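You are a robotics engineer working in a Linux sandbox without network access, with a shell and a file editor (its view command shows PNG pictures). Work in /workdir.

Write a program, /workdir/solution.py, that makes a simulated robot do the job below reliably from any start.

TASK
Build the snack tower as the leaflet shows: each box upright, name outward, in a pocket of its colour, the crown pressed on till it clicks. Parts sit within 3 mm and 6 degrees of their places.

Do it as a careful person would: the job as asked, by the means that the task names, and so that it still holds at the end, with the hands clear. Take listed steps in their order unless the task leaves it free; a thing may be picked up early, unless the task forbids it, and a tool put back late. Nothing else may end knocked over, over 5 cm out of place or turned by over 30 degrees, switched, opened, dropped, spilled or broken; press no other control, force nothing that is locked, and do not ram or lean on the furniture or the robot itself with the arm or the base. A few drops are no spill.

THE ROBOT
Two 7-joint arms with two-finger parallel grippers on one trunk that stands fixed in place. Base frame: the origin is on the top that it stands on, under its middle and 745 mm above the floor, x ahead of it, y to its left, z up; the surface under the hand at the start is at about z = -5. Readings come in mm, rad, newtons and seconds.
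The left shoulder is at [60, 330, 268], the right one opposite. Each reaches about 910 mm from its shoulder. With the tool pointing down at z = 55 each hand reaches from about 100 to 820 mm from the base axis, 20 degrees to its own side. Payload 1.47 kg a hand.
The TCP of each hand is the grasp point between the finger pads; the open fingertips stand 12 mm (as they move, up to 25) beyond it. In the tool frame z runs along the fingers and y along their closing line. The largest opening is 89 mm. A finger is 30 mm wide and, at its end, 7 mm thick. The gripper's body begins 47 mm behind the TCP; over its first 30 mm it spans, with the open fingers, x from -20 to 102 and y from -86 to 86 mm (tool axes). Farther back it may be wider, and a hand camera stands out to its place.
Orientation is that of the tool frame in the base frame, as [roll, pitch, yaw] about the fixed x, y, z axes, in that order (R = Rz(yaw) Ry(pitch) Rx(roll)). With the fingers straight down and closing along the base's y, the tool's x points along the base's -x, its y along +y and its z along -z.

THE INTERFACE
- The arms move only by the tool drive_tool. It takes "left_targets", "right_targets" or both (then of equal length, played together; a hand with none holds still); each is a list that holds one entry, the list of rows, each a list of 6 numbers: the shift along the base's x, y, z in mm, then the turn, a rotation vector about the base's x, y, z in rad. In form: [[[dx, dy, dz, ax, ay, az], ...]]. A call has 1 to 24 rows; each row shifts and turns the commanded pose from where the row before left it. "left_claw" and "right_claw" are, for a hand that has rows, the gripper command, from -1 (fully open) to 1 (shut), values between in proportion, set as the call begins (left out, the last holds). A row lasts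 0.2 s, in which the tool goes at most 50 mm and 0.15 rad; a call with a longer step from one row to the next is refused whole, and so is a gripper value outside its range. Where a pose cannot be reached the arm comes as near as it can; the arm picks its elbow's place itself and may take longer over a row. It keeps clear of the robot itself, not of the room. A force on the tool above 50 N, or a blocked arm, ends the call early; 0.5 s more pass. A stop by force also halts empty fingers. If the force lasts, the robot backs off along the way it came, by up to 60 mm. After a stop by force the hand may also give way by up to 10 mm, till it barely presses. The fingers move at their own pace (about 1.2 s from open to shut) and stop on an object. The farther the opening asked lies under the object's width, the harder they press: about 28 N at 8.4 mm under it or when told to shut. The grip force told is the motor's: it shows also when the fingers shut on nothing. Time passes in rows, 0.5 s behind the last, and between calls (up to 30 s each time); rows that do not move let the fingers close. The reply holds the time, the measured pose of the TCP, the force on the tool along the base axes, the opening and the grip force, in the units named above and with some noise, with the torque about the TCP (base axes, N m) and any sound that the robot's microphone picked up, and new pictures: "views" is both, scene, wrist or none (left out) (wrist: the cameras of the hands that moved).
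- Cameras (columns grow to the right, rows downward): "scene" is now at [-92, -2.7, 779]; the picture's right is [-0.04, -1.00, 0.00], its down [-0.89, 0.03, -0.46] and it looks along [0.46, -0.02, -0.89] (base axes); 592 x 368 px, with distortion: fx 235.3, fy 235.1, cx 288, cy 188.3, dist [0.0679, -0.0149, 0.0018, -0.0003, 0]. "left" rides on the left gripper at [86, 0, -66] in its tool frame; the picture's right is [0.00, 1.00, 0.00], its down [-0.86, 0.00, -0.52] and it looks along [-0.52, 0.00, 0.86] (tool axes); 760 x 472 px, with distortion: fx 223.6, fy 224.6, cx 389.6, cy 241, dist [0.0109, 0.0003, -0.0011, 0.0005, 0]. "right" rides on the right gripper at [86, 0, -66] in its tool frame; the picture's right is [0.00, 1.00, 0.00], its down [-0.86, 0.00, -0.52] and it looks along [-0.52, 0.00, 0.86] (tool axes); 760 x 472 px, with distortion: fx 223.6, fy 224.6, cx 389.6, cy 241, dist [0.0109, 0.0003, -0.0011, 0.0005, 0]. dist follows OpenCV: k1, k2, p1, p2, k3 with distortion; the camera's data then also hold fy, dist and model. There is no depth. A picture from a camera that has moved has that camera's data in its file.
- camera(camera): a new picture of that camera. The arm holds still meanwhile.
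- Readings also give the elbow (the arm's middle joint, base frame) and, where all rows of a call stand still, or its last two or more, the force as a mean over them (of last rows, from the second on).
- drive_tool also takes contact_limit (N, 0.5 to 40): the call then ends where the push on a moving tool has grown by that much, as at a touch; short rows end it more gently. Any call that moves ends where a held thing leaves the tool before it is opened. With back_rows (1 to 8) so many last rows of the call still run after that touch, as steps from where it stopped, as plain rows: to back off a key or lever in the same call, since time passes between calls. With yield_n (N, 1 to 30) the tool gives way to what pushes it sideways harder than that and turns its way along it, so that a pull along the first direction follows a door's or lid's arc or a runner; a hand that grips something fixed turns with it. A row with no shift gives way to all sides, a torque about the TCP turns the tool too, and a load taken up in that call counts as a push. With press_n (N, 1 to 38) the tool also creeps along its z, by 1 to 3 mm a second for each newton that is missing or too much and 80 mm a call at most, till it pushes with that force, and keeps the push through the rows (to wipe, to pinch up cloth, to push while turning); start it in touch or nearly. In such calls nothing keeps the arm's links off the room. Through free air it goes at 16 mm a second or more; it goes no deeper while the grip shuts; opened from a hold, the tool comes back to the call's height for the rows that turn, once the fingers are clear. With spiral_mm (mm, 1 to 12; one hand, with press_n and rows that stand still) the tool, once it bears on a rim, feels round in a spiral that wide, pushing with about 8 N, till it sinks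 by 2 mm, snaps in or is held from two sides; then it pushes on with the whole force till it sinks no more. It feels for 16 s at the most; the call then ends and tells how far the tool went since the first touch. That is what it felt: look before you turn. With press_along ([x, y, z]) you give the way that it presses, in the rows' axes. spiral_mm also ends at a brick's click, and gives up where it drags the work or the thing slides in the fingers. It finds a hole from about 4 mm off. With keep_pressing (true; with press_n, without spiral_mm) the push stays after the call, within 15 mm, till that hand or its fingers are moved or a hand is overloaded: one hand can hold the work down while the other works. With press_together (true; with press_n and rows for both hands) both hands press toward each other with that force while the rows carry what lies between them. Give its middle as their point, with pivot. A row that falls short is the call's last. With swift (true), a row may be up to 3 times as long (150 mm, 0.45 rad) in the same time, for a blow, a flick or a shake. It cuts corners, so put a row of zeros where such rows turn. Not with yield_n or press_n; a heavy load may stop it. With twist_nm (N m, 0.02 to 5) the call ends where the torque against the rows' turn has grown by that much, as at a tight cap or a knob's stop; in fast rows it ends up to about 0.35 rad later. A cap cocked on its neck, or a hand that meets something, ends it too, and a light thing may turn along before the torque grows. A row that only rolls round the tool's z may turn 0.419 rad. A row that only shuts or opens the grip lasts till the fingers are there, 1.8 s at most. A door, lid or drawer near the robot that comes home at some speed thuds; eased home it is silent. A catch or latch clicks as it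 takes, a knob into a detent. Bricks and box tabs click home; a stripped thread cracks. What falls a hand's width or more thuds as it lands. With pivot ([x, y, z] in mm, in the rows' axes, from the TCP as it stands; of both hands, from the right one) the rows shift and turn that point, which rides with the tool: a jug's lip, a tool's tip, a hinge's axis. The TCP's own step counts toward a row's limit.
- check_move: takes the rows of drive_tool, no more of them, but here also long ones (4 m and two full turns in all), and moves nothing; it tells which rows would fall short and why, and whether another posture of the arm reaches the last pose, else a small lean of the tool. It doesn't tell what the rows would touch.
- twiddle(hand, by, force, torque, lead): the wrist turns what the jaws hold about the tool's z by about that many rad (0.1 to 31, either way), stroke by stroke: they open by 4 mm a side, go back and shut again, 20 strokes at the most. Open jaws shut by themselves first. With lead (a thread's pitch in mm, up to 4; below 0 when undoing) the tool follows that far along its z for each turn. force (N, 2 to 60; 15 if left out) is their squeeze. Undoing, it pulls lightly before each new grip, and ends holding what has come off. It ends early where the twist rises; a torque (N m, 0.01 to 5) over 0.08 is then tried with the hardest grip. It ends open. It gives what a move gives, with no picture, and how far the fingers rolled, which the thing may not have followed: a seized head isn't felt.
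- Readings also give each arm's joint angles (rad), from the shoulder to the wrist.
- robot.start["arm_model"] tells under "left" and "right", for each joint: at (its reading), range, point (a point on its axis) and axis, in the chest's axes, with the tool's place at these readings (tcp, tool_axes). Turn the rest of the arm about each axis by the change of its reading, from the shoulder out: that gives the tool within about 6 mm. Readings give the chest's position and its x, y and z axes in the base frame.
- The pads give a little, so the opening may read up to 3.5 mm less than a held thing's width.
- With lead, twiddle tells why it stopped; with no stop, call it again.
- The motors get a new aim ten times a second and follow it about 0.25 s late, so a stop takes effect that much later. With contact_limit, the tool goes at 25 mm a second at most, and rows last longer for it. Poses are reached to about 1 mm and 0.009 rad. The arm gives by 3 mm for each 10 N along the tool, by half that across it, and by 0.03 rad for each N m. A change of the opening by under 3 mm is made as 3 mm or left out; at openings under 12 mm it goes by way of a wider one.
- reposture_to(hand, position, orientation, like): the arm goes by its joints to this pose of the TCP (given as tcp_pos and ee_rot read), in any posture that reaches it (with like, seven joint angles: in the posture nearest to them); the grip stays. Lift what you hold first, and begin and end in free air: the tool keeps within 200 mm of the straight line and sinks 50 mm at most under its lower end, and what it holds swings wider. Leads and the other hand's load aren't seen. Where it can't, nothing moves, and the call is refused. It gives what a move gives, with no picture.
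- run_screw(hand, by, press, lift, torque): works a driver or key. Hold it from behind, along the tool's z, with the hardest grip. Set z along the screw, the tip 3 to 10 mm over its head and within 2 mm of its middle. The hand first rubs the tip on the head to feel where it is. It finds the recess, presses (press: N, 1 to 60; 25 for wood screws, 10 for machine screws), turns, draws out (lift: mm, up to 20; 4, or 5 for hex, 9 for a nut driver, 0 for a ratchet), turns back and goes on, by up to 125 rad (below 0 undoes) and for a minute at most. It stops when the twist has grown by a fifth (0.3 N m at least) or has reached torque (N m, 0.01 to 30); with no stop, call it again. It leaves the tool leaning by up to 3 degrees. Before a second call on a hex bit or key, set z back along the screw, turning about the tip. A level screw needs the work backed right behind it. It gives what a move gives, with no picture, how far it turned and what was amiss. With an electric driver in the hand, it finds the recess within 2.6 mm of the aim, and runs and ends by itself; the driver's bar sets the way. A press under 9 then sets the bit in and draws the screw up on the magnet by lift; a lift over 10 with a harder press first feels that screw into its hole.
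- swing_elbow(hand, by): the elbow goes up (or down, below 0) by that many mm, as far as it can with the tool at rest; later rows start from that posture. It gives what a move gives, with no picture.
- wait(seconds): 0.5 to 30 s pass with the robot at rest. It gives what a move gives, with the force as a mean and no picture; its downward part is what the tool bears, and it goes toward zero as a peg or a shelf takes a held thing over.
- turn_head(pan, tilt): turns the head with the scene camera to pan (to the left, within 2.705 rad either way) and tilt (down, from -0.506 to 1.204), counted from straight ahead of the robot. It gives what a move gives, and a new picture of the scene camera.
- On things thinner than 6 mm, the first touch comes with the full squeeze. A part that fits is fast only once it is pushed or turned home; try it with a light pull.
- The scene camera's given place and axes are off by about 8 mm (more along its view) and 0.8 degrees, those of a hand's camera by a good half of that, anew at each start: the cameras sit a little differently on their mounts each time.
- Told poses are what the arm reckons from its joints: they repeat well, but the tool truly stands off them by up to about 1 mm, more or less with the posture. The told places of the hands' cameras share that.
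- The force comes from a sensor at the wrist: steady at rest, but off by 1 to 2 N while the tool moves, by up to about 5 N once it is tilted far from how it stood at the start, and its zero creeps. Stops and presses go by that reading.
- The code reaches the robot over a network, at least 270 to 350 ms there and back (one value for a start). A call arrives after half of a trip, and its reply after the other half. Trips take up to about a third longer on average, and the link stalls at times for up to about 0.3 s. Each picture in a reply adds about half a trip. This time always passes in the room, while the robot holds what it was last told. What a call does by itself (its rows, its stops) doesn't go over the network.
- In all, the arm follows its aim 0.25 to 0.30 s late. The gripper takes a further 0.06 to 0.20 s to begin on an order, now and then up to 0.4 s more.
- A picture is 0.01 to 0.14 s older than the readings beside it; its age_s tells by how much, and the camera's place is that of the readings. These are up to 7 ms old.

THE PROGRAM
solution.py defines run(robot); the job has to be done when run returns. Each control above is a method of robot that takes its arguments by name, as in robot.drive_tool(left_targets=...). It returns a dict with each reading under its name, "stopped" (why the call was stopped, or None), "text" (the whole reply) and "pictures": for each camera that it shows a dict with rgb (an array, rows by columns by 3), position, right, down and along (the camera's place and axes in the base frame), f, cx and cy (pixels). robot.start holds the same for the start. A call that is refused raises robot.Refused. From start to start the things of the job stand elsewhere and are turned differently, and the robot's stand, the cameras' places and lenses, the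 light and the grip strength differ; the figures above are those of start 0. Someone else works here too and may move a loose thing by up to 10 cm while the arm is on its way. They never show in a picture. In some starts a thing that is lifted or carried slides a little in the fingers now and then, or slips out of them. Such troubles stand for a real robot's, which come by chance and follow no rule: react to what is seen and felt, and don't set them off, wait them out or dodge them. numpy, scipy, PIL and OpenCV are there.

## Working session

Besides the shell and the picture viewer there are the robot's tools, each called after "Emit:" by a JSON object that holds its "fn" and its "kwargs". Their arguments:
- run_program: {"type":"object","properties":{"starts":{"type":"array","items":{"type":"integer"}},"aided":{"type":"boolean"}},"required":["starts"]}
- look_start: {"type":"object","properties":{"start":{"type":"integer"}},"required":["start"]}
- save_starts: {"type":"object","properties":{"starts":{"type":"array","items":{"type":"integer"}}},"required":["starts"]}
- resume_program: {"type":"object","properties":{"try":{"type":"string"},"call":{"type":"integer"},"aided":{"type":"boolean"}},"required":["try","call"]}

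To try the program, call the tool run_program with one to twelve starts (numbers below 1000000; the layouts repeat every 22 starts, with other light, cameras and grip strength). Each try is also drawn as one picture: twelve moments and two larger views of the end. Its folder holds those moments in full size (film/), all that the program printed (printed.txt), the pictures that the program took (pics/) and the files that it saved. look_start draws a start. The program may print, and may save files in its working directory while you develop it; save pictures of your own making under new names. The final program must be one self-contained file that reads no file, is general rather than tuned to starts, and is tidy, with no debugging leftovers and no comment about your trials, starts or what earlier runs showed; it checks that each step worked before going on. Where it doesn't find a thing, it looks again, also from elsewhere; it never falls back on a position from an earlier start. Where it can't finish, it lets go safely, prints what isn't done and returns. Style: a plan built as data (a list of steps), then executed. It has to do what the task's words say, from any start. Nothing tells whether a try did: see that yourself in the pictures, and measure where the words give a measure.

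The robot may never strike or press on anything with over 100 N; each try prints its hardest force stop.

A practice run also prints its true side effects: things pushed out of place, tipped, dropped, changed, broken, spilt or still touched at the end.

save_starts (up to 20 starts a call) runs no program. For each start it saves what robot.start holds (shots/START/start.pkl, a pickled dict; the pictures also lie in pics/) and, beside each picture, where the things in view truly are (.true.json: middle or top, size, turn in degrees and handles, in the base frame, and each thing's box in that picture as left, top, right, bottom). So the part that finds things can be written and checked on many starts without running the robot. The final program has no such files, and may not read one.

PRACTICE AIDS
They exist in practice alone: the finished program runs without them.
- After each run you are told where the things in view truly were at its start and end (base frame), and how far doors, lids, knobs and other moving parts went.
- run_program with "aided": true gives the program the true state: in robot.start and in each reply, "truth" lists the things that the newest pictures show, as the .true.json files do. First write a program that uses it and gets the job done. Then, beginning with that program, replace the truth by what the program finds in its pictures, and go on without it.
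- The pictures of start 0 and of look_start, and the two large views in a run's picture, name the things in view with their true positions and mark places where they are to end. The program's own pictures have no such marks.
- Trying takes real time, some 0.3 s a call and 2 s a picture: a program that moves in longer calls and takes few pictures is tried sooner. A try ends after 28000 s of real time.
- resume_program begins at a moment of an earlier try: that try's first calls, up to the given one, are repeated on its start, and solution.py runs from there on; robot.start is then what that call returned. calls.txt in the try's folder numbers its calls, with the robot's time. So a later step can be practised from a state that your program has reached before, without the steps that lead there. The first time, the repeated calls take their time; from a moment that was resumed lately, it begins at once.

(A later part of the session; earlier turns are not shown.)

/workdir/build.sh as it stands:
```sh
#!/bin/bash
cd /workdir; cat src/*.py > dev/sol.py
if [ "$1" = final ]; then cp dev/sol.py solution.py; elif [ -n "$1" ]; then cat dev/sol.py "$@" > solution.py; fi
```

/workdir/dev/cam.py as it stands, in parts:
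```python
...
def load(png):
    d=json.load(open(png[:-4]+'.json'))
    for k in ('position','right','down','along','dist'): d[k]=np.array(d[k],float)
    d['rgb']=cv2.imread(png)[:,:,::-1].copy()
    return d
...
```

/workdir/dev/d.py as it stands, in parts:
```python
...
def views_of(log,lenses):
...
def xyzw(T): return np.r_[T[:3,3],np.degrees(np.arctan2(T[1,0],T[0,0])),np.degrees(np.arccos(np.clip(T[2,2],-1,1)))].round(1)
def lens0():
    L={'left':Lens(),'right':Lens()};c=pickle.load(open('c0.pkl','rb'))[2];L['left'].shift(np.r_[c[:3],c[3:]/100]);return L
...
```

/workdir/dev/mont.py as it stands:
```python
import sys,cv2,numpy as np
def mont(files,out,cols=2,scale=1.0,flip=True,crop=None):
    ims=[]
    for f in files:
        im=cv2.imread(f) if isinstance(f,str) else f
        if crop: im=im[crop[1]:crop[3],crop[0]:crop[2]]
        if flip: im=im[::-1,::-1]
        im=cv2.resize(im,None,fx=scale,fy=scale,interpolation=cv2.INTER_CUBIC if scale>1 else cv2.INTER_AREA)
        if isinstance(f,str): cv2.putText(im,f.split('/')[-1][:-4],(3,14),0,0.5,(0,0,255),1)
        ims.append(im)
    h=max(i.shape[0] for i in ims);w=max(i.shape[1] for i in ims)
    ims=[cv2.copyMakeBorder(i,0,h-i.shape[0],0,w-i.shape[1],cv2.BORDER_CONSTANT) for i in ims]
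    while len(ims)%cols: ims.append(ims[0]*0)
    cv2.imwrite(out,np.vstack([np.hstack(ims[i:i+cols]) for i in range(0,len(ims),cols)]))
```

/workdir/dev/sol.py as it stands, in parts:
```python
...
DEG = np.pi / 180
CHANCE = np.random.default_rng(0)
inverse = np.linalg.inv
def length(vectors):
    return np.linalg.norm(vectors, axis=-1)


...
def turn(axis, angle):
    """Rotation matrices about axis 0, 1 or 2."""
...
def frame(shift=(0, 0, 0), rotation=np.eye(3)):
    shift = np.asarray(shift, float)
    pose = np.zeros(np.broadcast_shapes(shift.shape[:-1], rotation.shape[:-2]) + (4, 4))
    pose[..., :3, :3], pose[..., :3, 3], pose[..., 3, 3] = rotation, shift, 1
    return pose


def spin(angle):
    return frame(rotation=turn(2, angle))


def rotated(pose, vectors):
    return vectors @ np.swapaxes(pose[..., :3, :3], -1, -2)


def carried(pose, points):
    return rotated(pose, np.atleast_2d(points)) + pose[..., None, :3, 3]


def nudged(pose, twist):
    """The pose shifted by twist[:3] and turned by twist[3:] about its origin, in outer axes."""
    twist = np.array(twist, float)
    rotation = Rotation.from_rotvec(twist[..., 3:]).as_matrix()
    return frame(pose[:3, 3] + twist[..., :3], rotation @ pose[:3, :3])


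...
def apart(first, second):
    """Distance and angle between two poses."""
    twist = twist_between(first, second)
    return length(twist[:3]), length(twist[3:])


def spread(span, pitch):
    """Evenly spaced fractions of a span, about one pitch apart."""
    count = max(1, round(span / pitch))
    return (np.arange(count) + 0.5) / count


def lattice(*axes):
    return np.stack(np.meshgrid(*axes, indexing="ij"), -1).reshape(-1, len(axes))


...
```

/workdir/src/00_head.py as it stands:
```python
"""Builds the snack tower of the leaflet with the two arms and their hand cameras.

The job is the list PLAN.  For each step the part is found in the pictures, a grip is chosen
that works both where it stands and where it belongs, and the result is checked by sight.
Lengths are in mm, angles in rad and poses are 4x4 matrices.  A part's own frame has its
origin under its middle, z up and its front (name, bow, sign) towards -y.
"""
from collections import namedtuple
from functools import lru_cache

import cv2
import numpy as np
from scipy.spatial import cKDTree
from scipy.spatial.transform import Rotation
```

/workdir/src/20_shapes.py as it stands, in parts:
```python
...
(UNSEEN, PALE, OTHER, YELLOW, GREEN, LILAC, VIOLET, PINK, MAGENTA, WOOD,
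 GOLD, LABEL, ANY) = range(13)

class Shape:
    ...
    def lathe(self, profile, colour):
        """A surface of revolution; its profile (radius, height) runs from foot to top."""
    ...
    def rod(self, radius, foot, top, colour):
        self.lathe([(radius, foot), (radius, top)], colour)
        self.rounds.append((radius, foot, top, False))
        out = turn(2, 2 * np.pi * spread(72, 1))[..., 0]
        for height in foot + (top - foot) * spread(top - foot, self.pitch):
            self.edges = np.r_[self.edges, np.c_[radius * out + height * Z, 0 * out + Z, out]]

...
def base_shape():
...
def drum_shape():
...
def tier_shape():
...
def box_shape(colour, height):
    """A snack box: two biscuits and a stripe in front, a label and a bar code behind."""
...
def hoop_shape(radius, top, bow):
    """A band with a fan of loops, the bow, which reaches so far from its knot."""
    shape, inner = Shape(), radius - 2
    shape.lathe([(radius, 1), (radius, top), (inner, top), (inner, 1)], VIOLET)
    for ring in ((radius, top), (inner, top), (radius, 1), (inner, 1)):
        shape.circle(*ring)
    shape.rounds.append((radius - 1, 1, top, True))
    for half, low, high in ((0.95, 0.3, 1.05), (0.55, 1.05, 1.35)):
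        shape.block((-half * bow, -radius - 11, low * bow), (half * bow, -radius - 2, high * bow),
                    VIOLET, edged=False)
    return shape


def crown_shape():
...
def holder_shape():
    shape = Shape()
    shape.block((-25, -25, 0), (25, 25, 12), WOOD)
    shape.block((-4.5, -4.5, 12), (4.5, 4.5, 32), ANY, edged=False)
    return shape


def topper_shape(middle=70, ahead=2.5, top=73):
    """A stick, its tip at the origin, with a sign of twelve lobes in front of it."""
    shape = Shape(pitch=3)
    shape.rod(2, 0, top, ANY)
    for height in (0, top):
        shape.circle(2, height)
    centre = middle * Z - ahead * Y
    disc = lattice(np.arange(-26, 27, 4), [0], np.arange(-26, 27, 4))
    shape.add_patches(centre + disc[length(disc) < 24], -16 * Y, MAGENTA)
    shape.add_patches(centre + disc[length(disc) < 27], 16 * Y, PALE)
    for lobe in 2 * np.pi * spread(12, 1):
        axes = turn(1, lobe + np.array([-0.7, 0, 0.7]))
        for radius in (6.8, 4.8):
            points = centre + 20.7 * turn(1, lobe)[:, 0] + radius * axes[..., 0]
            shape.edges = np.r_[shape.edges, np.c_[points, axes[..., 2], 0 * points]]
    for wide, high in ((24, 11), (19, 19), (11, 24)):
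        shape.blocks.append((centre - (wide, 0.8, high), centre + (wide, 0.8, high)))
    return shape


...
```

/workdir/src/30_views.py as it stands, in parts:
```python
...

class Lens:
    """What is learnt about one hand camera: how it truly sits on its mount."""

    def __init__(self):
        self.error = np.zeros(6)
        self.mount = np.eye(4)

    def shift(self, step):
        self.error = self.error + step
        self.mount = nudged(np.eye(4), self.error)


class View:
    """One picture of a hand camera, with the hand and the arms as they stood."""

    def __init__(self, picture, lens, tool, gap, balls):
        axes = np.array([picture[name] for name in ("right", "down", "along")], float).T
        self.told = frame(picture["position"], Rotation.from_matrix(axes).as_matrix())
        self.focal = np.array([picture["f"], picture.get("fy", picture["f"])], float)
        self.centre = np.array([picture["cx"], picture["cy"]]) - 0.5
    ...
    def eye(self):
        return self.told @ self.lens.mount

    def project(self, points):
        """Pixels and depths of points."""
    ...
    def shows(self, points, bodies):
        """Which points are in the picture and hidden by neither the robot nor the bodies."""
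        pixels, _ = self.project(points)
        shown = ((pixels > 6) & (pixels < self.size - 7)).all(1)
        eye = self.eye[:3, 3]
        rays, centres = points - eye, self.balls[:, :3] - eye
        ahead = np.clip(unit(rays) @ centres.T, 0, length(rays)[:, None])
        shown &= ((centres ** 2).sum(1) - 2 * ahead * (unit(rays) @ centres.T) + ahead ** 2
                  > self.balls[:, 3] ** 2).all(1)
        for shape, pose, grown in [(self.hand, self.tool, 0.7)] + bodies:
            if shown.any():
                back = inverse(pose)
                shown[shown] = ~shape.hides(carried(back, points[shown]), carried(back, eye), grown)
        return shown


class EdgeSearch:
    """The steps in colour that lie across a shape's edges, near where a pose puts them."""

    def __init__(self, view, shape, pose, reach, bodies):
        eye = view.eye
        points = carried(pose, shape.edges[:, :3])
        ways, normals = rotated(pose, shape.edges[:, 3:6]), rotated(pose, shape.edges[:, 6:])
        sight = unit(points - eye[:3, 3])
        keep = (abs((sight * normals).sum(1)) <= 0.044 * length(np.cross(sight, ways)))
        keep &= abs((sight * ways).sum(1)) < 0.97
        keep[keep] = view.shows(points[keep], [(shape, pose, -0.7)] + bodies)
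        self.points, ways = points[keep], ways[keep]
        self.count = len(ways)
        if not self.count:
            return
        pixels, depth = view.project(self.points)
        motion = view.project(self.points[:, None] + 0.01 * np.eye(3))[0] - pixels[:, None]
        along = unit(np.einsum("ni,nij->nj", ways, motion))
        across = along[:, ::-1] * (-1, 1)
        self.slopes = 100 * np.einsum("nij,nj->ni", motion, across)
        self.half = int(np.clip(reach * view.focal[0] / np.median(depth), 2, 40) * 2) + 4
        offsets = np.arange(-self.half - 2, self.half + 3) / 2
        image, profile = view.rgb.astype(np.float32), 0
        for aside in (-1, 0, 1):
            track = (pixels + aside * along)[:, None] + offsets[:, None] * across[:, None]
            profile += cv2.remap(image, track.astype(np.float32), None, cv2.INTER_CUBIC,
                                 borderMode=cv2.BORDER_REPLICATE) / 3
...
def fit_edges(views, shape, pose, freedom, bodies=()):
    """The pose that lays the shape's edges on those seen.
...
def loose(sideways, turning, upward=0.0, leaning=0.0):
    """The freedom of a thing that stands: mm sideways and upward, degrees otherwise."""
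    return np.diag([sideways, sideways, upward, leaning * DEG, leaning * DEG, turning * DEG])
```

View /tmp/a.png

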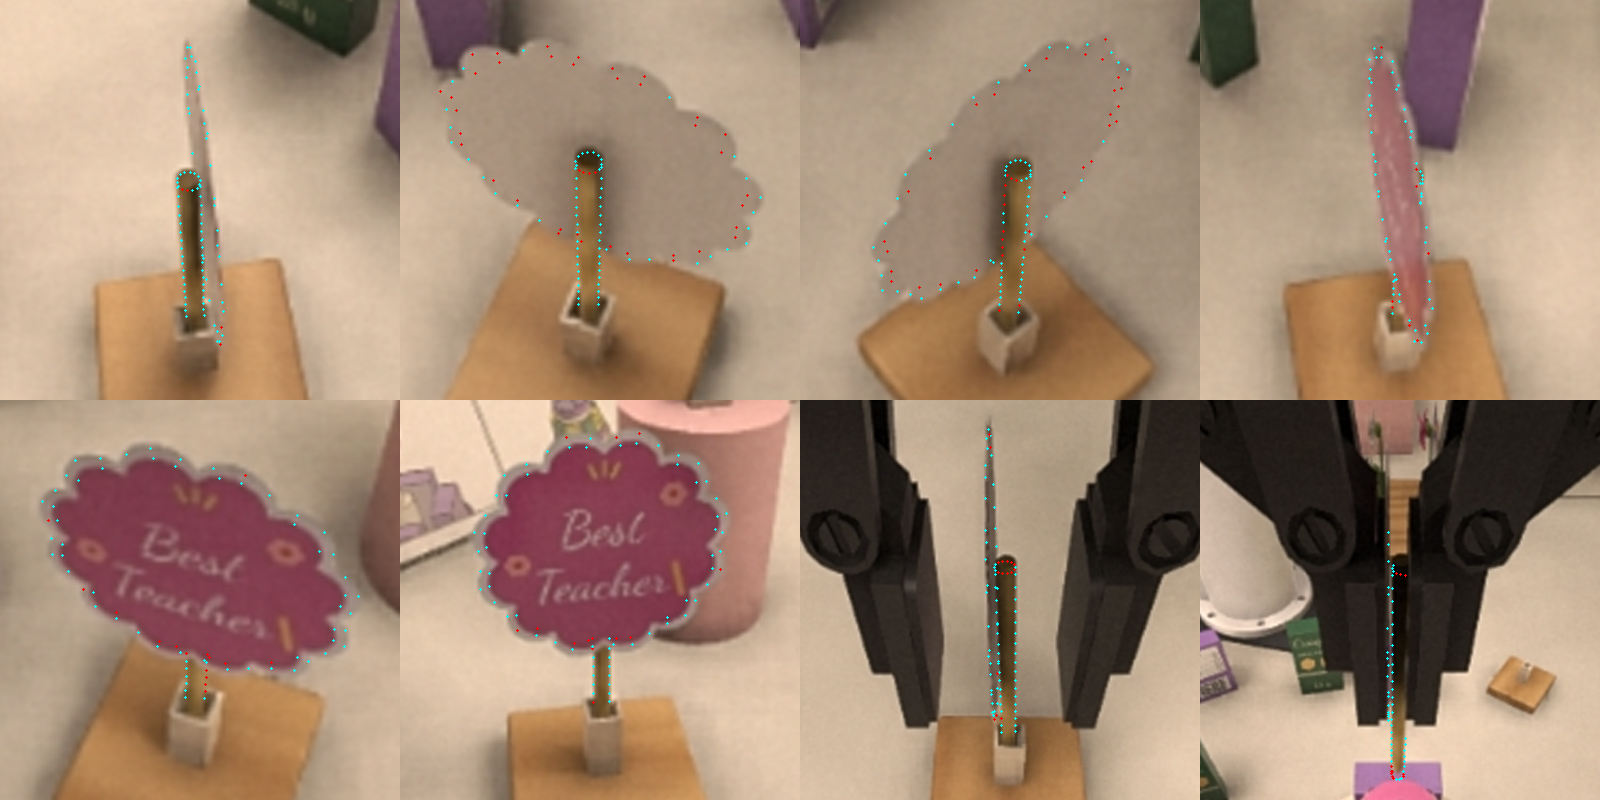

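```bash
cd /workdir && python3 - <<'E'
s=open('src/20_shapes.py').read()
s=s.replace("def topper_shape(middle=70, ahead=2.5, top=73):","def topper_shape():").replace("shape.rod(2, 0, top, ANY)","shape.rod(2, 0, 75, ANY)").replace("for height in (0, top):","for height in (0, 75):").replace("centre = middle * Z - ahead * Y","centre = 69.5 * Z - 2.5 * Y")
s=s.replace("(radius, 1)","(radius, 2)").replace("(inner, 1)","(inner, 2)").replace("radius - 1, 1, top","radius - 1, 2, top")
s=s.replace(" GOLD, LABEL, ANY) = range(13)"," GOLD, LABEL, BARE, ANY) = range(14)")
s=s.replace('''(4.5, 4.5, 32), ANY, edged=False)
''','''(4.5, 4.5, 32), ANY, edged=False)
    shape.lathe([(52, 0), (44, 0)], BARE)
''')
open('src/20_shapes.py','w').write(s)
s=open('src/30_views.py').read()
s=s.replace('''how it truly sits on its mount."""''','''how it sits on its mount and what white looks like."""''').replace('''        self.mount = np.eye(4)
''','''        self.mount = np.eye(4)
        self.white = np.ones(3, np.float32)
''').replace('''self.error)


''','''self.error)

    def balance(self, views):
        colours = np.concatenate([cv2.blur(view.rgb, (3, 3))[::4, ::4].reshape(-1, 3)
                                  for view in views]).astype(np.float32)
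        colours = colours[(colours.max(1) < 248) & (colours.min(1) > 0.45 * np.percentile(colours, 90))]
        self.white = np.median(colours / colours[:, 1:2], 0)


''',1)
s=s.replace('''        return shown

''','''        return shown

    @cached_property
    def labels(self):
        """The colour class of each pixel."""
        image = cv2.GaussianBlur(self.rgb.astype(np.float32), (0, 0), 0.8)
        burnt = image > 251
        image /= self.lens.white
        image = np.where(burnt, image.max(2, keepdims=True), image)
        red, green, blue = cv2.split(np.log(image + 8))
        chroma, hue = cv2.cartToPolar(red - (green + blue) / 2, 0.866 * (green - blue),
                                      angleInDegrees=True)
        labels = np.where(chroma < 0.16, PALE, OTHER).astype(np.uint8)
        for label, (first, last, least) in HUES.items():
            labels[((hue - first) % 360 < last - first) & (chroma > least)] = label
        labels[burnt.any(2) & (labels != PALE) & (labels != YELLOW)] = UNSEEN
        columns, rows = self.size // 6
        pixels = lattice(spread(rows, 1), spread(columns, 1))[:, ::-1] * self.size
        rays = np.c_[(pixels - self.centre) / self.focal, np.ones(len(pixels))]
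        sinking = np.maximum(-rotated(self.eye, rays)[:, 2], 0.3)
        shown = self.shows(carried(self.eye, rays * (0.8 * self.eye[2, 3] / sinking)[:, None]), [])
        return labels * cv2.resize(shown.reshape(rows, columns).astype(np.uint8), tuple(self.size))

    def read(self, image, points):
        """The values that an image of this view has at points."""
        pixels = (self.project(points)[0] + 0.5).astype(int).clip(0, self.size - 1)
        return image[pixels[..., 1], pixels[..., 0]]

''')
s=s.replace('''class Lens:''','''HUES = {WOOD: (24, 45, 0.18), YELLOW: (45, 85, 0.22), GREEN: (85, 175, 0.07),
        LILAC: (245, 280, 0.1), VIOLET: (280, 306, 0.1), PINK: (325, 378, 0.085),
        MAGENTA: (306, 340, 0.19)}


class Lens:''')
open('src/30_views.py','w').write(s)
s=open('src/00_head.py').read().replace("import lru_cache","import cached_property, lru_cache");open('src/00_head.py','w').write(s)
E
cat > src/37_colour.py <<'E'

def agreement_table():
    """How well each colour seen (column) bears out each colour expected (row)."""
    table = np.full((ANY + 1, ANY + 1), -0.4)
    table[:, PALE] = -0.8
    np.fill_diagonal(table, 1)
    table[[PALE, LABEL]], table[[BARE, ANY]], table[:, UNSEEN] = -0.6, 0, 0
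    for expected, seen, value in (
            (PALE, PALE, 0.1), (LABEL, PALE, 0.3), (GOLD, YELLOW, 1), (GOLD, WOOD, 0),
            (GOLD, PALE, -0.3), (BARE, WOOD, -2), (BARE, YELLOW, -0.5), (LILAC, VIOLET, 0.5),
            (VIOLET, LILAC, 0.3), (PINK, MAGENTA, 0), (MAGENTA, PINK, 0.2)):
        table[expected, seen] = value
    return table


AGREEMENT = agreement_table()
Match = namedtuple("Match", "gain quality weight")


def colour_match(pictures, patches, poses):
    """How well labelled views (view, labels) bear out the patches at each of the poses."""
    points, areas = carried(poses, patches[:, :3]), rotated(poses, patches[:, 3:6])
    colours = patches[:, 6].astype(int)
    gain, most = np.zeros((2,) + poses.shape[:-2])
    for view, labels in pictures:
        rays = view.eye[:3, 3] - points
        pixels = np.maximum((areas * rays).sum(-1), 0) / length(rays) ** 3 * view.focal.prod()
        seen = view.read(labels, points)
        gain += (pixels * AGREEMENT[colours, seen]).sum(-1)
        most += (pixels * AGREEMENT.max(1)[colours] * (seen != UNSEEN)).sum(-1)
    return Match(gain, gain / (most + 20), most)


def thinned(patches, count):
    """So many of the patches, standing for them all."""
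    patches = CHANCE.permutation(patches[patches[:, 6] != ANY])
    patches[:, 3:6] *= max(1, len(patches) / count)
    return patches[:count]


def fit_colours(pictures, shape, pose, freedom, scales=(1, 0.5, 0.25, 0.1)):
    """The pose near the given one whose colours explain most of the pictures."""
    for scale in scales:
        steps = scale * CHANCE.normal(size=(120, len(freedom)))
        steps[0] = 0
        poses = nudged(pose, steps @ freedom)
        patches = thinned(shape.patches, round(120 / scale ** 0.6))
        pose = poses[colour_match(pictures, patches, poses).gain.argmax()]
    return pose


def colour_guesses(pictures, shape, rest, spots, count):
    """Likely poses of a shape that rests in a given way at one of the spots, turned anyhow."""
    patches = thinned(shape.patches[~np.isin(shape.patches[:, 6], (PALE, LABEL))], 400)
    turned = spin(CHANCE.uniform(0, 2 * np.pi, len(patches))) @ rest
    patches = np.c_[carried(turned, patches[:, None, :3])[:, 0],
                    rotated(turned, patches[:, None, 3:6])[:, 0], patches[:, 6]]
    patches = patches[patches[:, 5] > -0.1]
    for share, kept in ((16, max(300, len(spots) // 12)), (120, None)):
        match = colour_match(pictures, patches[:share], frame(spots))
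        spots = spots[np.argsort(-match.gain / (match.weight + 1) + 2 / (match.weight + 2))[:kept]]
    guesses = []
    while len(spots) and len(guesses) < count:
        poses = frame(spots[0], turn(2, np.arange(0, 360, 7.5) * DEG)) @ rest
        for scales in ((1, 0.5), (0.5, 0.2)):
            pose = poses[colour_match(pictures, thinned(shape.patches, 400), poses).gain.argmax()]
            pose = fit_colours(pictures, shape, pose, loose(8, 12), scales)
            poses[:, :3, 3] = pose[:3, 3]
        guesses.append(pose)
        spots = spots[length(spots - spots[0]) > 32]
    return guesses

E
cat > src/50_scene.py <<'E'

# ---------------------------------------------------------------- what stands where

class Thing:
    def __init__(self, kind, pose=None):
        self.kind, self.shape, self.pose = kind, kind.shape, pose


Finding = namedtuple("Finding", "merit pose quality support weight")


class Scene:
    def __init__(self):
        self.table = -5.0
        self.things = [Thing(kind) for kind in KINDS.values() for _ in range(kind.count)]

    def named(self, name):
        return [thing for thing in self.things if thing.kind.name == name]

    def bodies(self, but=None):
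        return [(thing.shape, thing.pose, 1.0) for thing in self.things
                if thing.pose is not None and thing is not but]

    def unexplained(self, views, but=None):
        """The views with their labels, less the pixels that the known things account for."""
        pictures = []
        for view in views:
            labels = view.labels.copy()
            for shape, pose, _ in self.bodies(but):
                pixels, depth = view.project(carried(pose, shape.patches[:, :3]))
                inside = ((pixels > 0) & (pixels < view.size - 1)).all(1)
                for colour in set(shape.patches[inside, 6].astype(int)) - {PALE, LABEL, BARE, ANY}:
                    own = inside & (shape.patches[:, 6] == colour)
                    brush = min(int((shape.pitch / 2 + 2) * view.focal[0] / depth[own].mean()), 20) + 2
                    dots = np.rint(pixels[own]).astype(int)
                    low, high = np.maximum(dots.min(0) - brush, 0), dots.max(0) + brush + 1
                    window = labels[low[1]:high[1], low[0]:high[0]]
                    cover = np.zeros_like(window)
                    cover[tuple((dots - low).T[::-1])] = 1
                    cover = cv2.dilate(cover, np.ones((2 * brush + 1,) * 2, np.uint8))
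                    window[(cover > 0) & (AGREEMENT[colour, window] >= 0)] = UNSEEN
            pictures.append((view, labels))
        return pictures

    def judge(self, thing, pictures, pose, freedom):
        fit = fit_edges([view for view, _ in pictures], thing.shape, pose, freedom, self.bodies(thing))
        match = colour_match(pictures, thing.shape.patches, fit.pose)
        return Finding(fit.support + match.quality, fit.pose, match.quality, fit.support, match.weight)

E
cat > src/40_kinds.py <<'E'

Kind = namedtuple("Kind", "name count shape")
KINDS = {kind.name: kind for kind in (
    Kind("base", 1, base_shape()), Kind("tier", 1, tier_shape()), Kind("large hoop", 1, hoop_shape(84, 18, 26)),
    Kind("small hoop", 1, hoop_shape(55, 14, 20)), Kind("drum", 1, drum_shape()),
    Kind("yellow box", 4, box_shape(YELLOW, 75)), Kind("green box", 4, box_shape(GREEN, 75)),
    Kind("purple box", 4, box_shape(LILAC, 62)), Kind("crown", 1, crown_shape()),
    Kind("holder", 1, holder_shape()), Kind("topper", 1, topper_shape()))}

E
./build.sh; cd dev; cat > t10.py <<'E'
from d import *
C=pickle.load(open('cal.pkl','rb'))
NM={'tower base':'base','tower drum':'drum','upper tier':'tier','wafer snack box':'yellow box','cracker snack box':'green box','coconut snack box':'purple box','large ribbon hoop':'large hoop','small ribbon hoop':'small hoop'}
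for n in map(int,sys.argv[1:]):
    log=pickle.load(open(f'surv/{n}.pkl','rb'));L={'left':Lens(),'right':Lens()};V=views_of(log,L);E,P,names=C[n]
    for s in L:L[s].shift(E[s]);L[s].balance([v for v in V if v.side==s])
    sc=Scene();sc.table=P[0][2,3];vs=[v for v,l in zip(V,log) if l['tag']=='a'];t0=time.time()
    spots=lattice(np.arange(-80,850,12),np.arange(-850,700,12),[sc.table]);o=[]
    for k in list(KINDS.values())[:-1]:
        pics=sc.unexplained(vs);th=sc.named(k.name)
        F=sorted([sc.judge(th[0],pics,g,loose(2,3)) for g in colour_guesses(pics,k.shape,np.eye(4),spots,k.count+3)],key=lambda f:-f.merit)
        G=[]
        for f in F:
            if all(apart(f.pose,g.pose)[0]>20 for g in G):G.append(f)
        for t,f in zip(th,G):t.pose=f.pose
        T=[p for p,a in zip(P,names) if NM[a]==k.name]
        err=[min(apart(t.pose,p) for t in th) for p in T];m=90 if k.name in('base','tier','drum') else 360
        err=[(d,abs((a/DEG+m/2)%m-m/2)) for d,a in err];bad=' BAD%s'%np.round(np.max(err,0)) if err and (np.max(err,0)>(3,4)).any() else ''
        o.append(k.name[:3]+' '+'/'.join('%d,%d'%(100*f.quality,100*f.support) for f in G[k.count-1:k.count+1])+bad)
    print(n,' | '.join(o),round(time.time()-t0),flush=True)
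    pickle.dump([(t.kind.name,t.pose) for t in sc.things],open(f'surv/things{n}.pkl','wb'))
E
export OMP_NUM_THREADS=1; python3 t10.py $(seq 0 10) > /tmp/o1 & python3 t10.py $(seq 11 21) >/tmp/o2; wait; cat /tmp/o1 /tmp/o2
```

```text
0 bas 31,86/-7,27 | tie 17,86/-36,15 | lar 87,77/-14,20 | sma 90,52/-18,19 | dru 55,49/46,34 BAD[610.   2.] | yel 78,77/4,57 | gre 57,81/17,63 | pur 57,86 | cro 95,93/-10,56 | hol 78,78/33,56 8
1 bas 47,91/6,38 | tie 34,90/-66,31 | lar 85,78/-7,23 | sma 86,60/-23,31 | dru 81,78/13,51 BAD[1. 7.] | yel 71,76/15,50 | gre 67,85/12,38 | pur 67,83/-11,50 | cro 94,91/8,18 | hol 80,84/39,56 8
2 bas 50,89/6,31 | tie 36,90/-28,21 | lar 87,79/-6,27 BAD[0. 5.] | sma 73,58/7,21 | dru 73,76/20,37 | yel 83,78/-11,23 | gre 64,78/7,37 | pur 69,78/-19,49 | cro 92,90/13,25 | hol 87,80/40,50 9
3 bas 46,90/7,38 | tie 35,88/-26,21 | lar 92,76/-32,32 | sma 68,59/-19,34 | dru 90,65/44,39 BAD[ 1. 28.] | yel 11,32/3,38 BAD[ 9. 70.] | gre 45,13/0,34 BAD[218.  42.] | pur 58,81/-1,58 BAD[  2. 178.] | cro 95,84/16,13 | hol 68,73/33,34 9
4 bas 46,89/0,34 | tie 34,89/-33,27 | lar 79,80/-11,22 | sma 81,56/-21,30 | dru 79,77/8,35 | yel 83,77/-5,36 | gre 65,73/19,24 | pur 48,70/-20,38 | cro 91,90/11,17 | hol 85,79/31,49 8
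5 bas 42,84/-7,23 | tie 26,82/-61,18 | lar 75,74/-13,27 | sma 71,56/5,36 BAD[ 4. 72.] | dru 88,78/0,33 | yel 74,77/35,46 | gre 54,82/1,35 | pur 41,65/8,75 BAD[  1. 178.] | cro 90,93/7,32 | hol 75,78/36,36 8
6 bas 54,93/11,33 | tie 40,87/-18,20 | lar 92,79/-7,23 BAD[1. 4.] | sma 85,54/-20,35 | dru 92,76/38,37 BAD[0. 8.] | yel 84,77/48,41 | gre 63,83/33,27 | pur 76,80/6,39 | cro 95,91/19,12 | hol 76,80/21,37 9
7 bas 45,91/2,42 | tie 54,87/-34,25 | lar 84,79/-17,20 | sma 76,58/-2,25 | dru 90,82/30,48 BAD[ 1. 14.] | yel 64,76/13,44 | gre 74,76/25,29 | pur 69,84/-13,52 | cro 61,71/4,24 | hol 87,85/39,57 8
8 bas 50,93 | tie 40,89/-7,24 | lar 93,77/-27,23 | sma 72,58/-18,30 | dru 91,70/27,38 BAD[ 1. 38.] | yel 54,77 BAD[  1. 179.] | gre 66,83/12,44 | pur 60,86/-1,28 | cro 59,64/9,21 | hol 83,83/31,33 8
9 bas 52,88/4,33 | tie 42,85/-31,24 | lar 59,58/-27,19 BAD[ 3. 91.] | sma 72,56/-7,23 | dru 91,79/6,29 | yel 74,75/-12,35 | gre 66,69/25,17 | pur 59,69/8,38 | cro 93,88/10,19 | hol 86,80/37,36 9
10 bas 45,88/12,36 | tie 48,84/-63,27 | lar 80,75/-11,24 | sma 81,58/-11,25 | dru 86,77/8,57 BAD[ 1. 12.] | yel 46,38/-16,43 BAD[ 2. 47.] | gre 56,82/7,40 | pur 57,79/-14,44 | cro 89,88/2,50 | hol 84,83/35,34 9
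11 bas 51,91/9,33 | tie 20,89/-21,17 | lar 89,78/-26,23 | sma 89,53/-13,29 | dru 92,78/56,43 | yel 83,79/0,38 | gre 59,85/16,26 | pur 19,44/0,45 BAD[ 5. 24.] | cro 96,93/20,18 | hol 78,80/37,57 9
12 bas 45,87 | tie 33,84/-22,28 | lar 84,75/-13,18 | sma 86,53/-20,28 | dru 93,78/25,35 BAD[1. 5.] | yel 77,77/-11,28 | gre 63,81/13,36 | pur 54,77 | cro 89,88/18,19 | hol 83,80/33,54 9
13 bas 47,82/2,22 | tie 21,81/-41,25 | lar 92,73/-15,15 | sma 88,49/-25,26 | dru 93,69/44,28 BAD[ 1. 20.] | yel 77,76/-2,40 | gre 21,11/9,23 BAD[81. 81.] | pur 53,63/-19,37 BAD[  2. 179.] | cro 91,86/19,5 | hol 78,71/33,26 9
14 bas 46,82 | tie 35,80/-46,16 | lar 85,71/-28,27 | sma 82,55/-13,21 | dru 70,77/24,32 | yel 76,75/13,50 | gre 51,74/4,38 | pur 51,76/-16,43 | cro 60,66/15,24 | hol 80,74/26,31 9
15 bas 51,90/10,30 | tie 23,88/-14,20 | lar 87,75/-15,20 | sma 76,53/-25,33 | dru 89,68/62,37 BAD[ 0. 29.] | yel 82,82/-11,23 | gre 36,25/12,26 BAD[191.  51.] | pur 56,77/16,45 BAD[  1. 180.] | cro 95,86/19,8 | hol 75,81/22,51 8
16 bas 49,92 | tie 30,89/-19,12 | lar 90,80/-25,25 | sma 79,57/-26,36 | dru 78,77/52,43 BAD[1. 5.] | yel 77,76/8,42 | gre 62,81/20,49 | pur 52,69/-21,43 | cro 92,94/19,9 | hol 77,81/23,56 8
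17 bas 44,88/3,34 | tie 32,86/-26,22 | lar 79,74/-7,28 | sma 83,56/-15,26 | dru 83,81/36,35 BAD[0. 7.] | yel 78,80/-7,35 | gre 50,83/8,48 | pur 58,80/-19,45 | cro 90,87/18,23 | hol 85,81/21,53 9
18 bas 38,86/4,31 | tie 32,85/-18,21 | lar 94,80/-10,21 | sma 78,63/-8,28 | dru 86,73/34,31 | yel 71,71/-8,40 | gre 18,22/11,21 BAD[153. 112.] | pur 60,76/30,34 | cro 93,85/17,26 | hol 70,72/33,25 9
19 bas 45,87/3,32 | tie 23,85/-23,23 | lar 87,77/-19,22 | sma 88,52/-22,24 | dru 82,81/54,36 | yel 74,71/0,36 | gre 1,33/9,19 BAD[213.  98.] | pur 64,76/-2,57 | cro 95,87/18,2 | hol 72,81/31,54 9
20 bas 36,83/0,32 | tie 23,82/-29,36 | lar 92,77/-22,21 | sma 88,51/-41,28 | dru 91,77/49,40 | yel 86,74/13,40 | gre 33,10/12,23 BAD[193. 129.] | pur 12,37 | cro 89,84/-5,43 | hol 71,78/21,45 9
21 bas 54,89/11,29 | tie 30,87/-28,17 | lar 92,79/-21,27 | sma 81,53/-13,29 | dru 96,84/58,33 | yel 69,68/4,27 | gre 55,81/24,17 | pur 66,79/1,51 | cro 94,94/18,6 | hol 77,82/35,54 9
```

```bash
cd /workdir/dev; cat >> d.py <<'E'
PAL=np.array([(0,0,0),(200,200,200),(255,128,0),(0,255,255),(0,160,0),(255,150,180),(160,0,120),(150,150,255),(120,0,255),(0,100,180)],np.uint8)
def load(n):
    log=pickle.load(open(f'surv/{n}.pkl','rb'));L={'left':Lens(),'right':Lens()};V=views_of(log,L);E,P,names=pickle.load(open('cal.pkl','rb'))[n]
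    for s in L:L[s].shift(E[s]);L[s].balance([v for v in V if v.side==s])
    return log,L,V,P,names
E
python3 -c "
from d import *
ims=[]
for n,i in ((19,6),(0,6),(20,14),(13,2)):
    log,L,V,P,names=load(n);ims+=[V[i].rgb[:,:,::-1].copy(),PAL[V[i].labels]]
mont(ims,'/tmp/a.png',2,.9)"
```

```text
(no output)
```

View /tmp/a.png

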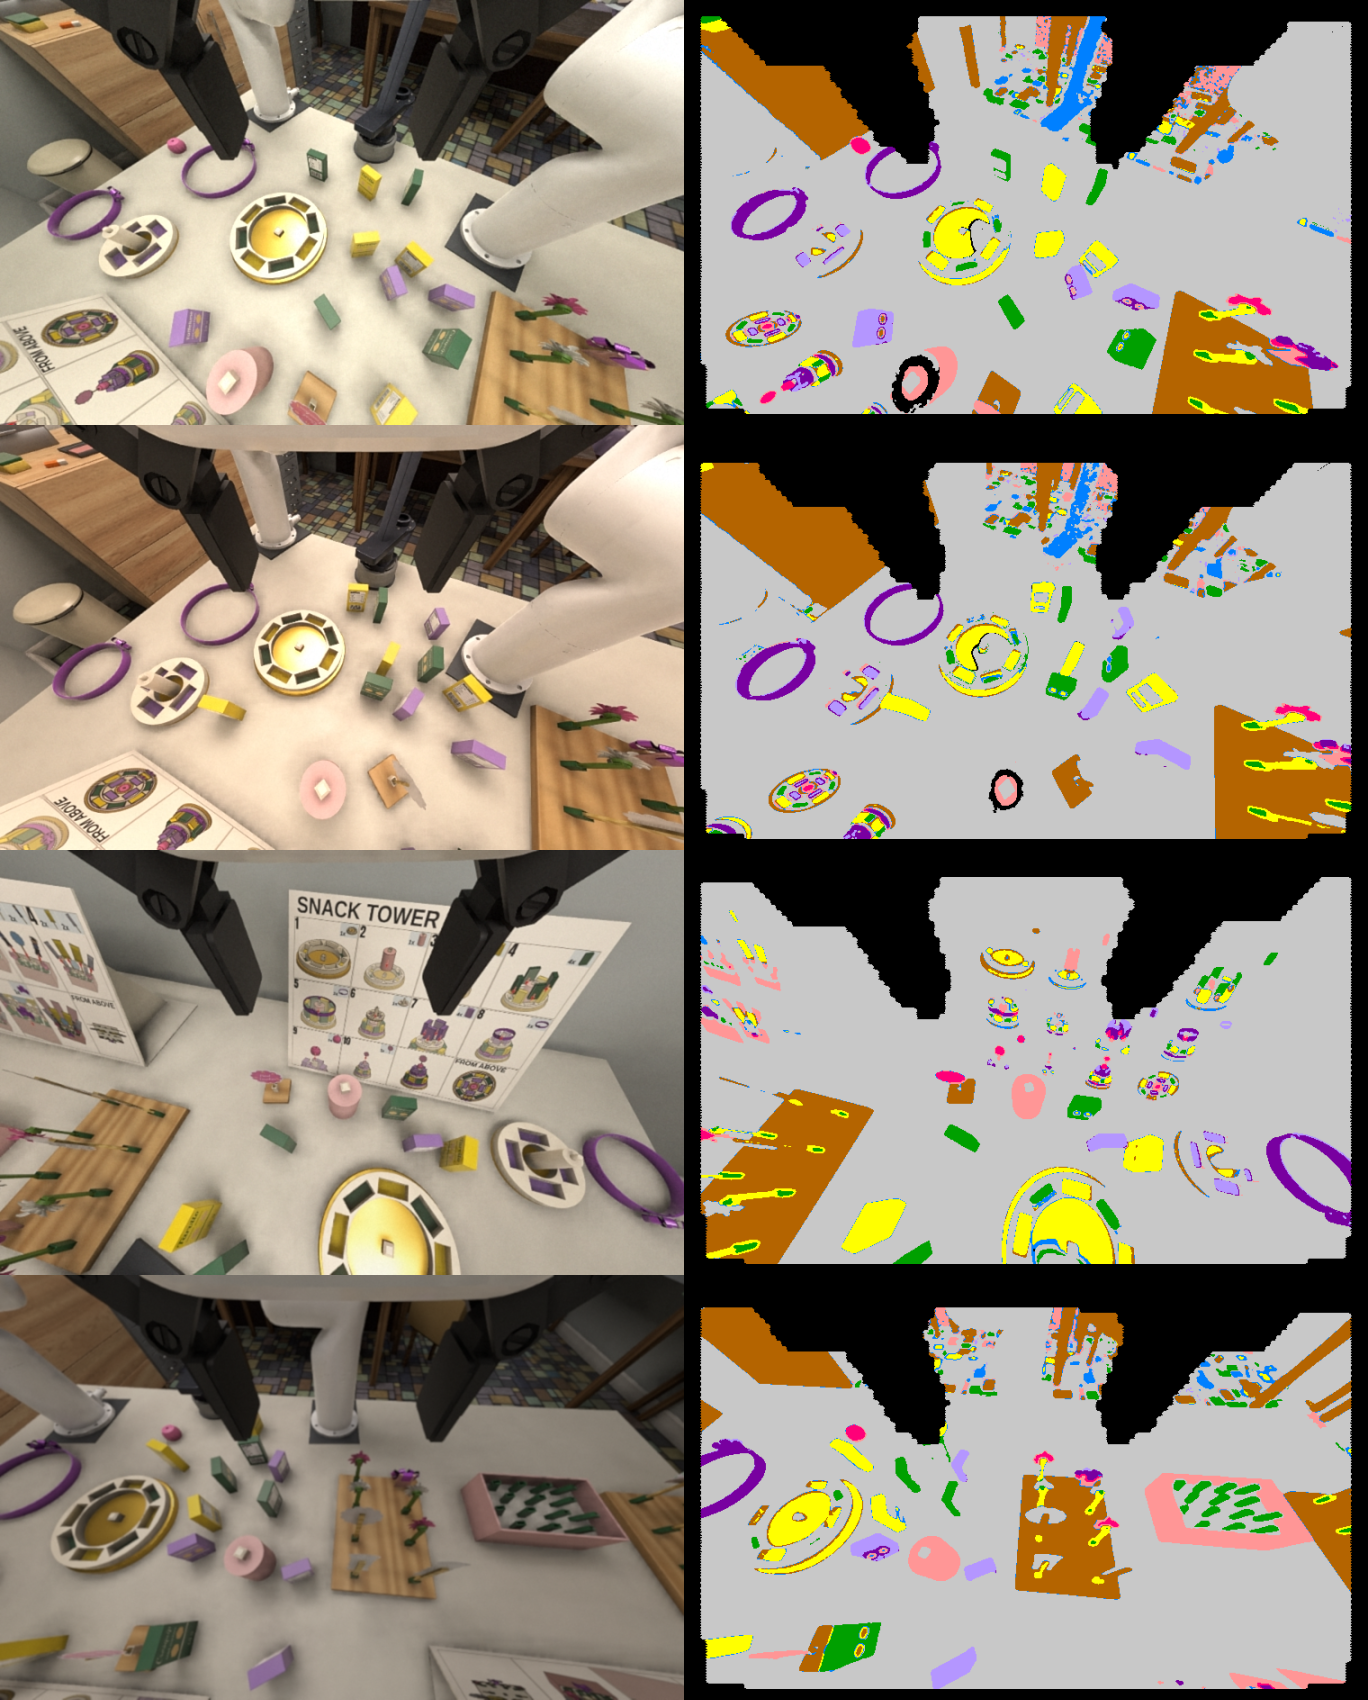

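```bash
cd /workdir/dev
python3 -c "
from d import *
for n in range(22):
    tr=pickle.load(open(f'surv/{n}.pkl','rb'))[0]['reply']['truth'];th=dict(pickle.load(open(f'surv/things{n}.pkl','rb')))
    print(n,[int(t['yaw']) for t in tr if 'box' not in t['name']],'small',xyzw(th['small hoop'])[3],'holder',xyzw(th['holder'])[3].round()%90,'base',tr[0]['centre'][:2])
W=pickle.load(open('../runs/008_start0/log.pkl','rb'))
for i in (49,50,53,54,55,56,57,59,60):print(W[i]['tag'],W[i]['pos'],W[i]['gap'])
L=lens0();V=views_of(W,L)
t=fit_edges([V[59],V[55],V[62]],tier_shape(),frame((294,7,88),turn(2,-77*DEG)),loose(1,2,2,1));print(xyzw(t.pose),t[1:])
t=fit_edges([V[59],V[55],V[62],V[54]],crown_shape(),frame((294,7,160)),loose(1,0,3));print(xyzw(t.pose),t[1:])
t=fit_edges([V[61],V[62]],topper_shape(),frame((294,7,175),turn(2,-77*DEG)),loose(1,2,4,2));print(xyzw(t.pose),t[1:])
t=fit_edges([V[i] for i in (47,48,52,59)],box_shape(LILAC,62),V[47].tool@inverse(V[44].tool)@frame((*V[44].tool[:2,3],-4.5),turn(2,-135*DEG)),loose(1,2,3,1));print(xyzw(t.pose),t[1:],xyzw(V[44].tool))
t=fit_edges([V[i] for i in (12,16,22,34)],drum_shape(),frame((294,7,9),turn(2,-77*DEG)),loose(1,2,2));print(xyzw(t.pose),t[1:])
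"
```

```text
0 [-77, 77, -77, -77] small -75.0 holder 69.0 base [293.0, 7.0]
1 [-89, 19, -83, 109] small -95.5 holder 52.0 base [321.0, -371.0]
2 [108, -148, -109, 125] small -98.5 holder 78.0 base [390.0, -300.0]
3 [-100, -143, -90, -93] small 93.8 holder 58.0 base [273.0, -114.0]
4 [-92, -1, -84, -94] small -98.4 holder 53.0 base [304.0, -349.0]
5 [5, 178, -84, -82, -78] small -149.8 holder 17.0 base [326.0, -403.0]
6 [-85, 81, -175, 3] small -57.0 holder 88.0 base [326.0, -225.0]
7 [-102, -134, -108, -74] small -72.5 holder 82.0 base [225.0, -392.0]
8 [-102, 52, -99, -98] small -104.4 holder 79.0 base [273.0, -227.0]
9 [-5, -175, -94, 179] small -94.6 holder 27.0 base [267.0, -334.0]
10 [-106, -109, 75, -104] small -119.2 holder 1.0 base [232.0, -294.0]
11 [-79, 104, -76, -83] small -76.2 holder 89.0 base [334.0, -9.0]
12 [-87, -22, -88, 87] small -78.7 holder 70.0 base [296.0, -307.0]
13 [-92, -21, -89, -79] small -93.3 holder 88.0 base [342.0, -83.0]
14 [-100, 113, -96, -121] small -99.8 holder 84.0 base [298.0, -273.0]
15 [-78, -72, -84, 94] small -71.8 holder 70.0 base [329.0, -87.0]
16 [-87, -81, -82, -83] small -87.3 holder 64.0 base [298.0, -111.0]
17 [107, 2, -75, -78] small -72.9 holder 6.0 base [318.0, -302.0]
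18 [-105, 99, -102, -99] small -95.0 holder 76.0 base [242.0, -159.0]
19 [-82, 3, -87, -86] small -88.2 holder 12.0 base [335.0, -1.0]
20 [-78, -144, -78, -16, -74] small -70.9 holder 25.0 base [285.0, 70.0]
21 [-83, 61, -79, -141] small -84.8 holder 11.0 base [332.0, -25.0]
crown open [215.5, -285.4, 22.0] 57.5
crown grip [215.5, -285.4, 22.3] 35.6
crown in [292.5, 6.5, 197.7] 35.6
crown pressed [293.9, 3.5, 192.4] 35.6
crown done [292.4, 6.4, 259.6] 54.5
topper open [358.7, 270.1, 74.0] 29.5
topper grip [358.7, 270.1, 74.1] 5.2
topper above [292.8, 6.8, 284.0] 5.2
topper in [293.5, 7.2, 250.2] 5.2
[294.6   7.4  87.5 -76.4   0.2] (np.float64(0.6971315374308654), 735)
[294.8   7.4 161.2   0.    0. ] (np.float64(0.7116808141441783), 219)
[295.    7.7 175.2 -77.6   3.7] (np.float64(0.6416244233130881), 196)
[ 286.2   43.1   93.1 -165.9    0.4] (np.float64(0.6076850113599153), 324) [ 422.8  342.2   50.6 -134.9  179.9]
[294.1   7.8  10.1 -76.6   0. ] (np.float64(0.8094600961754815), 687)
```

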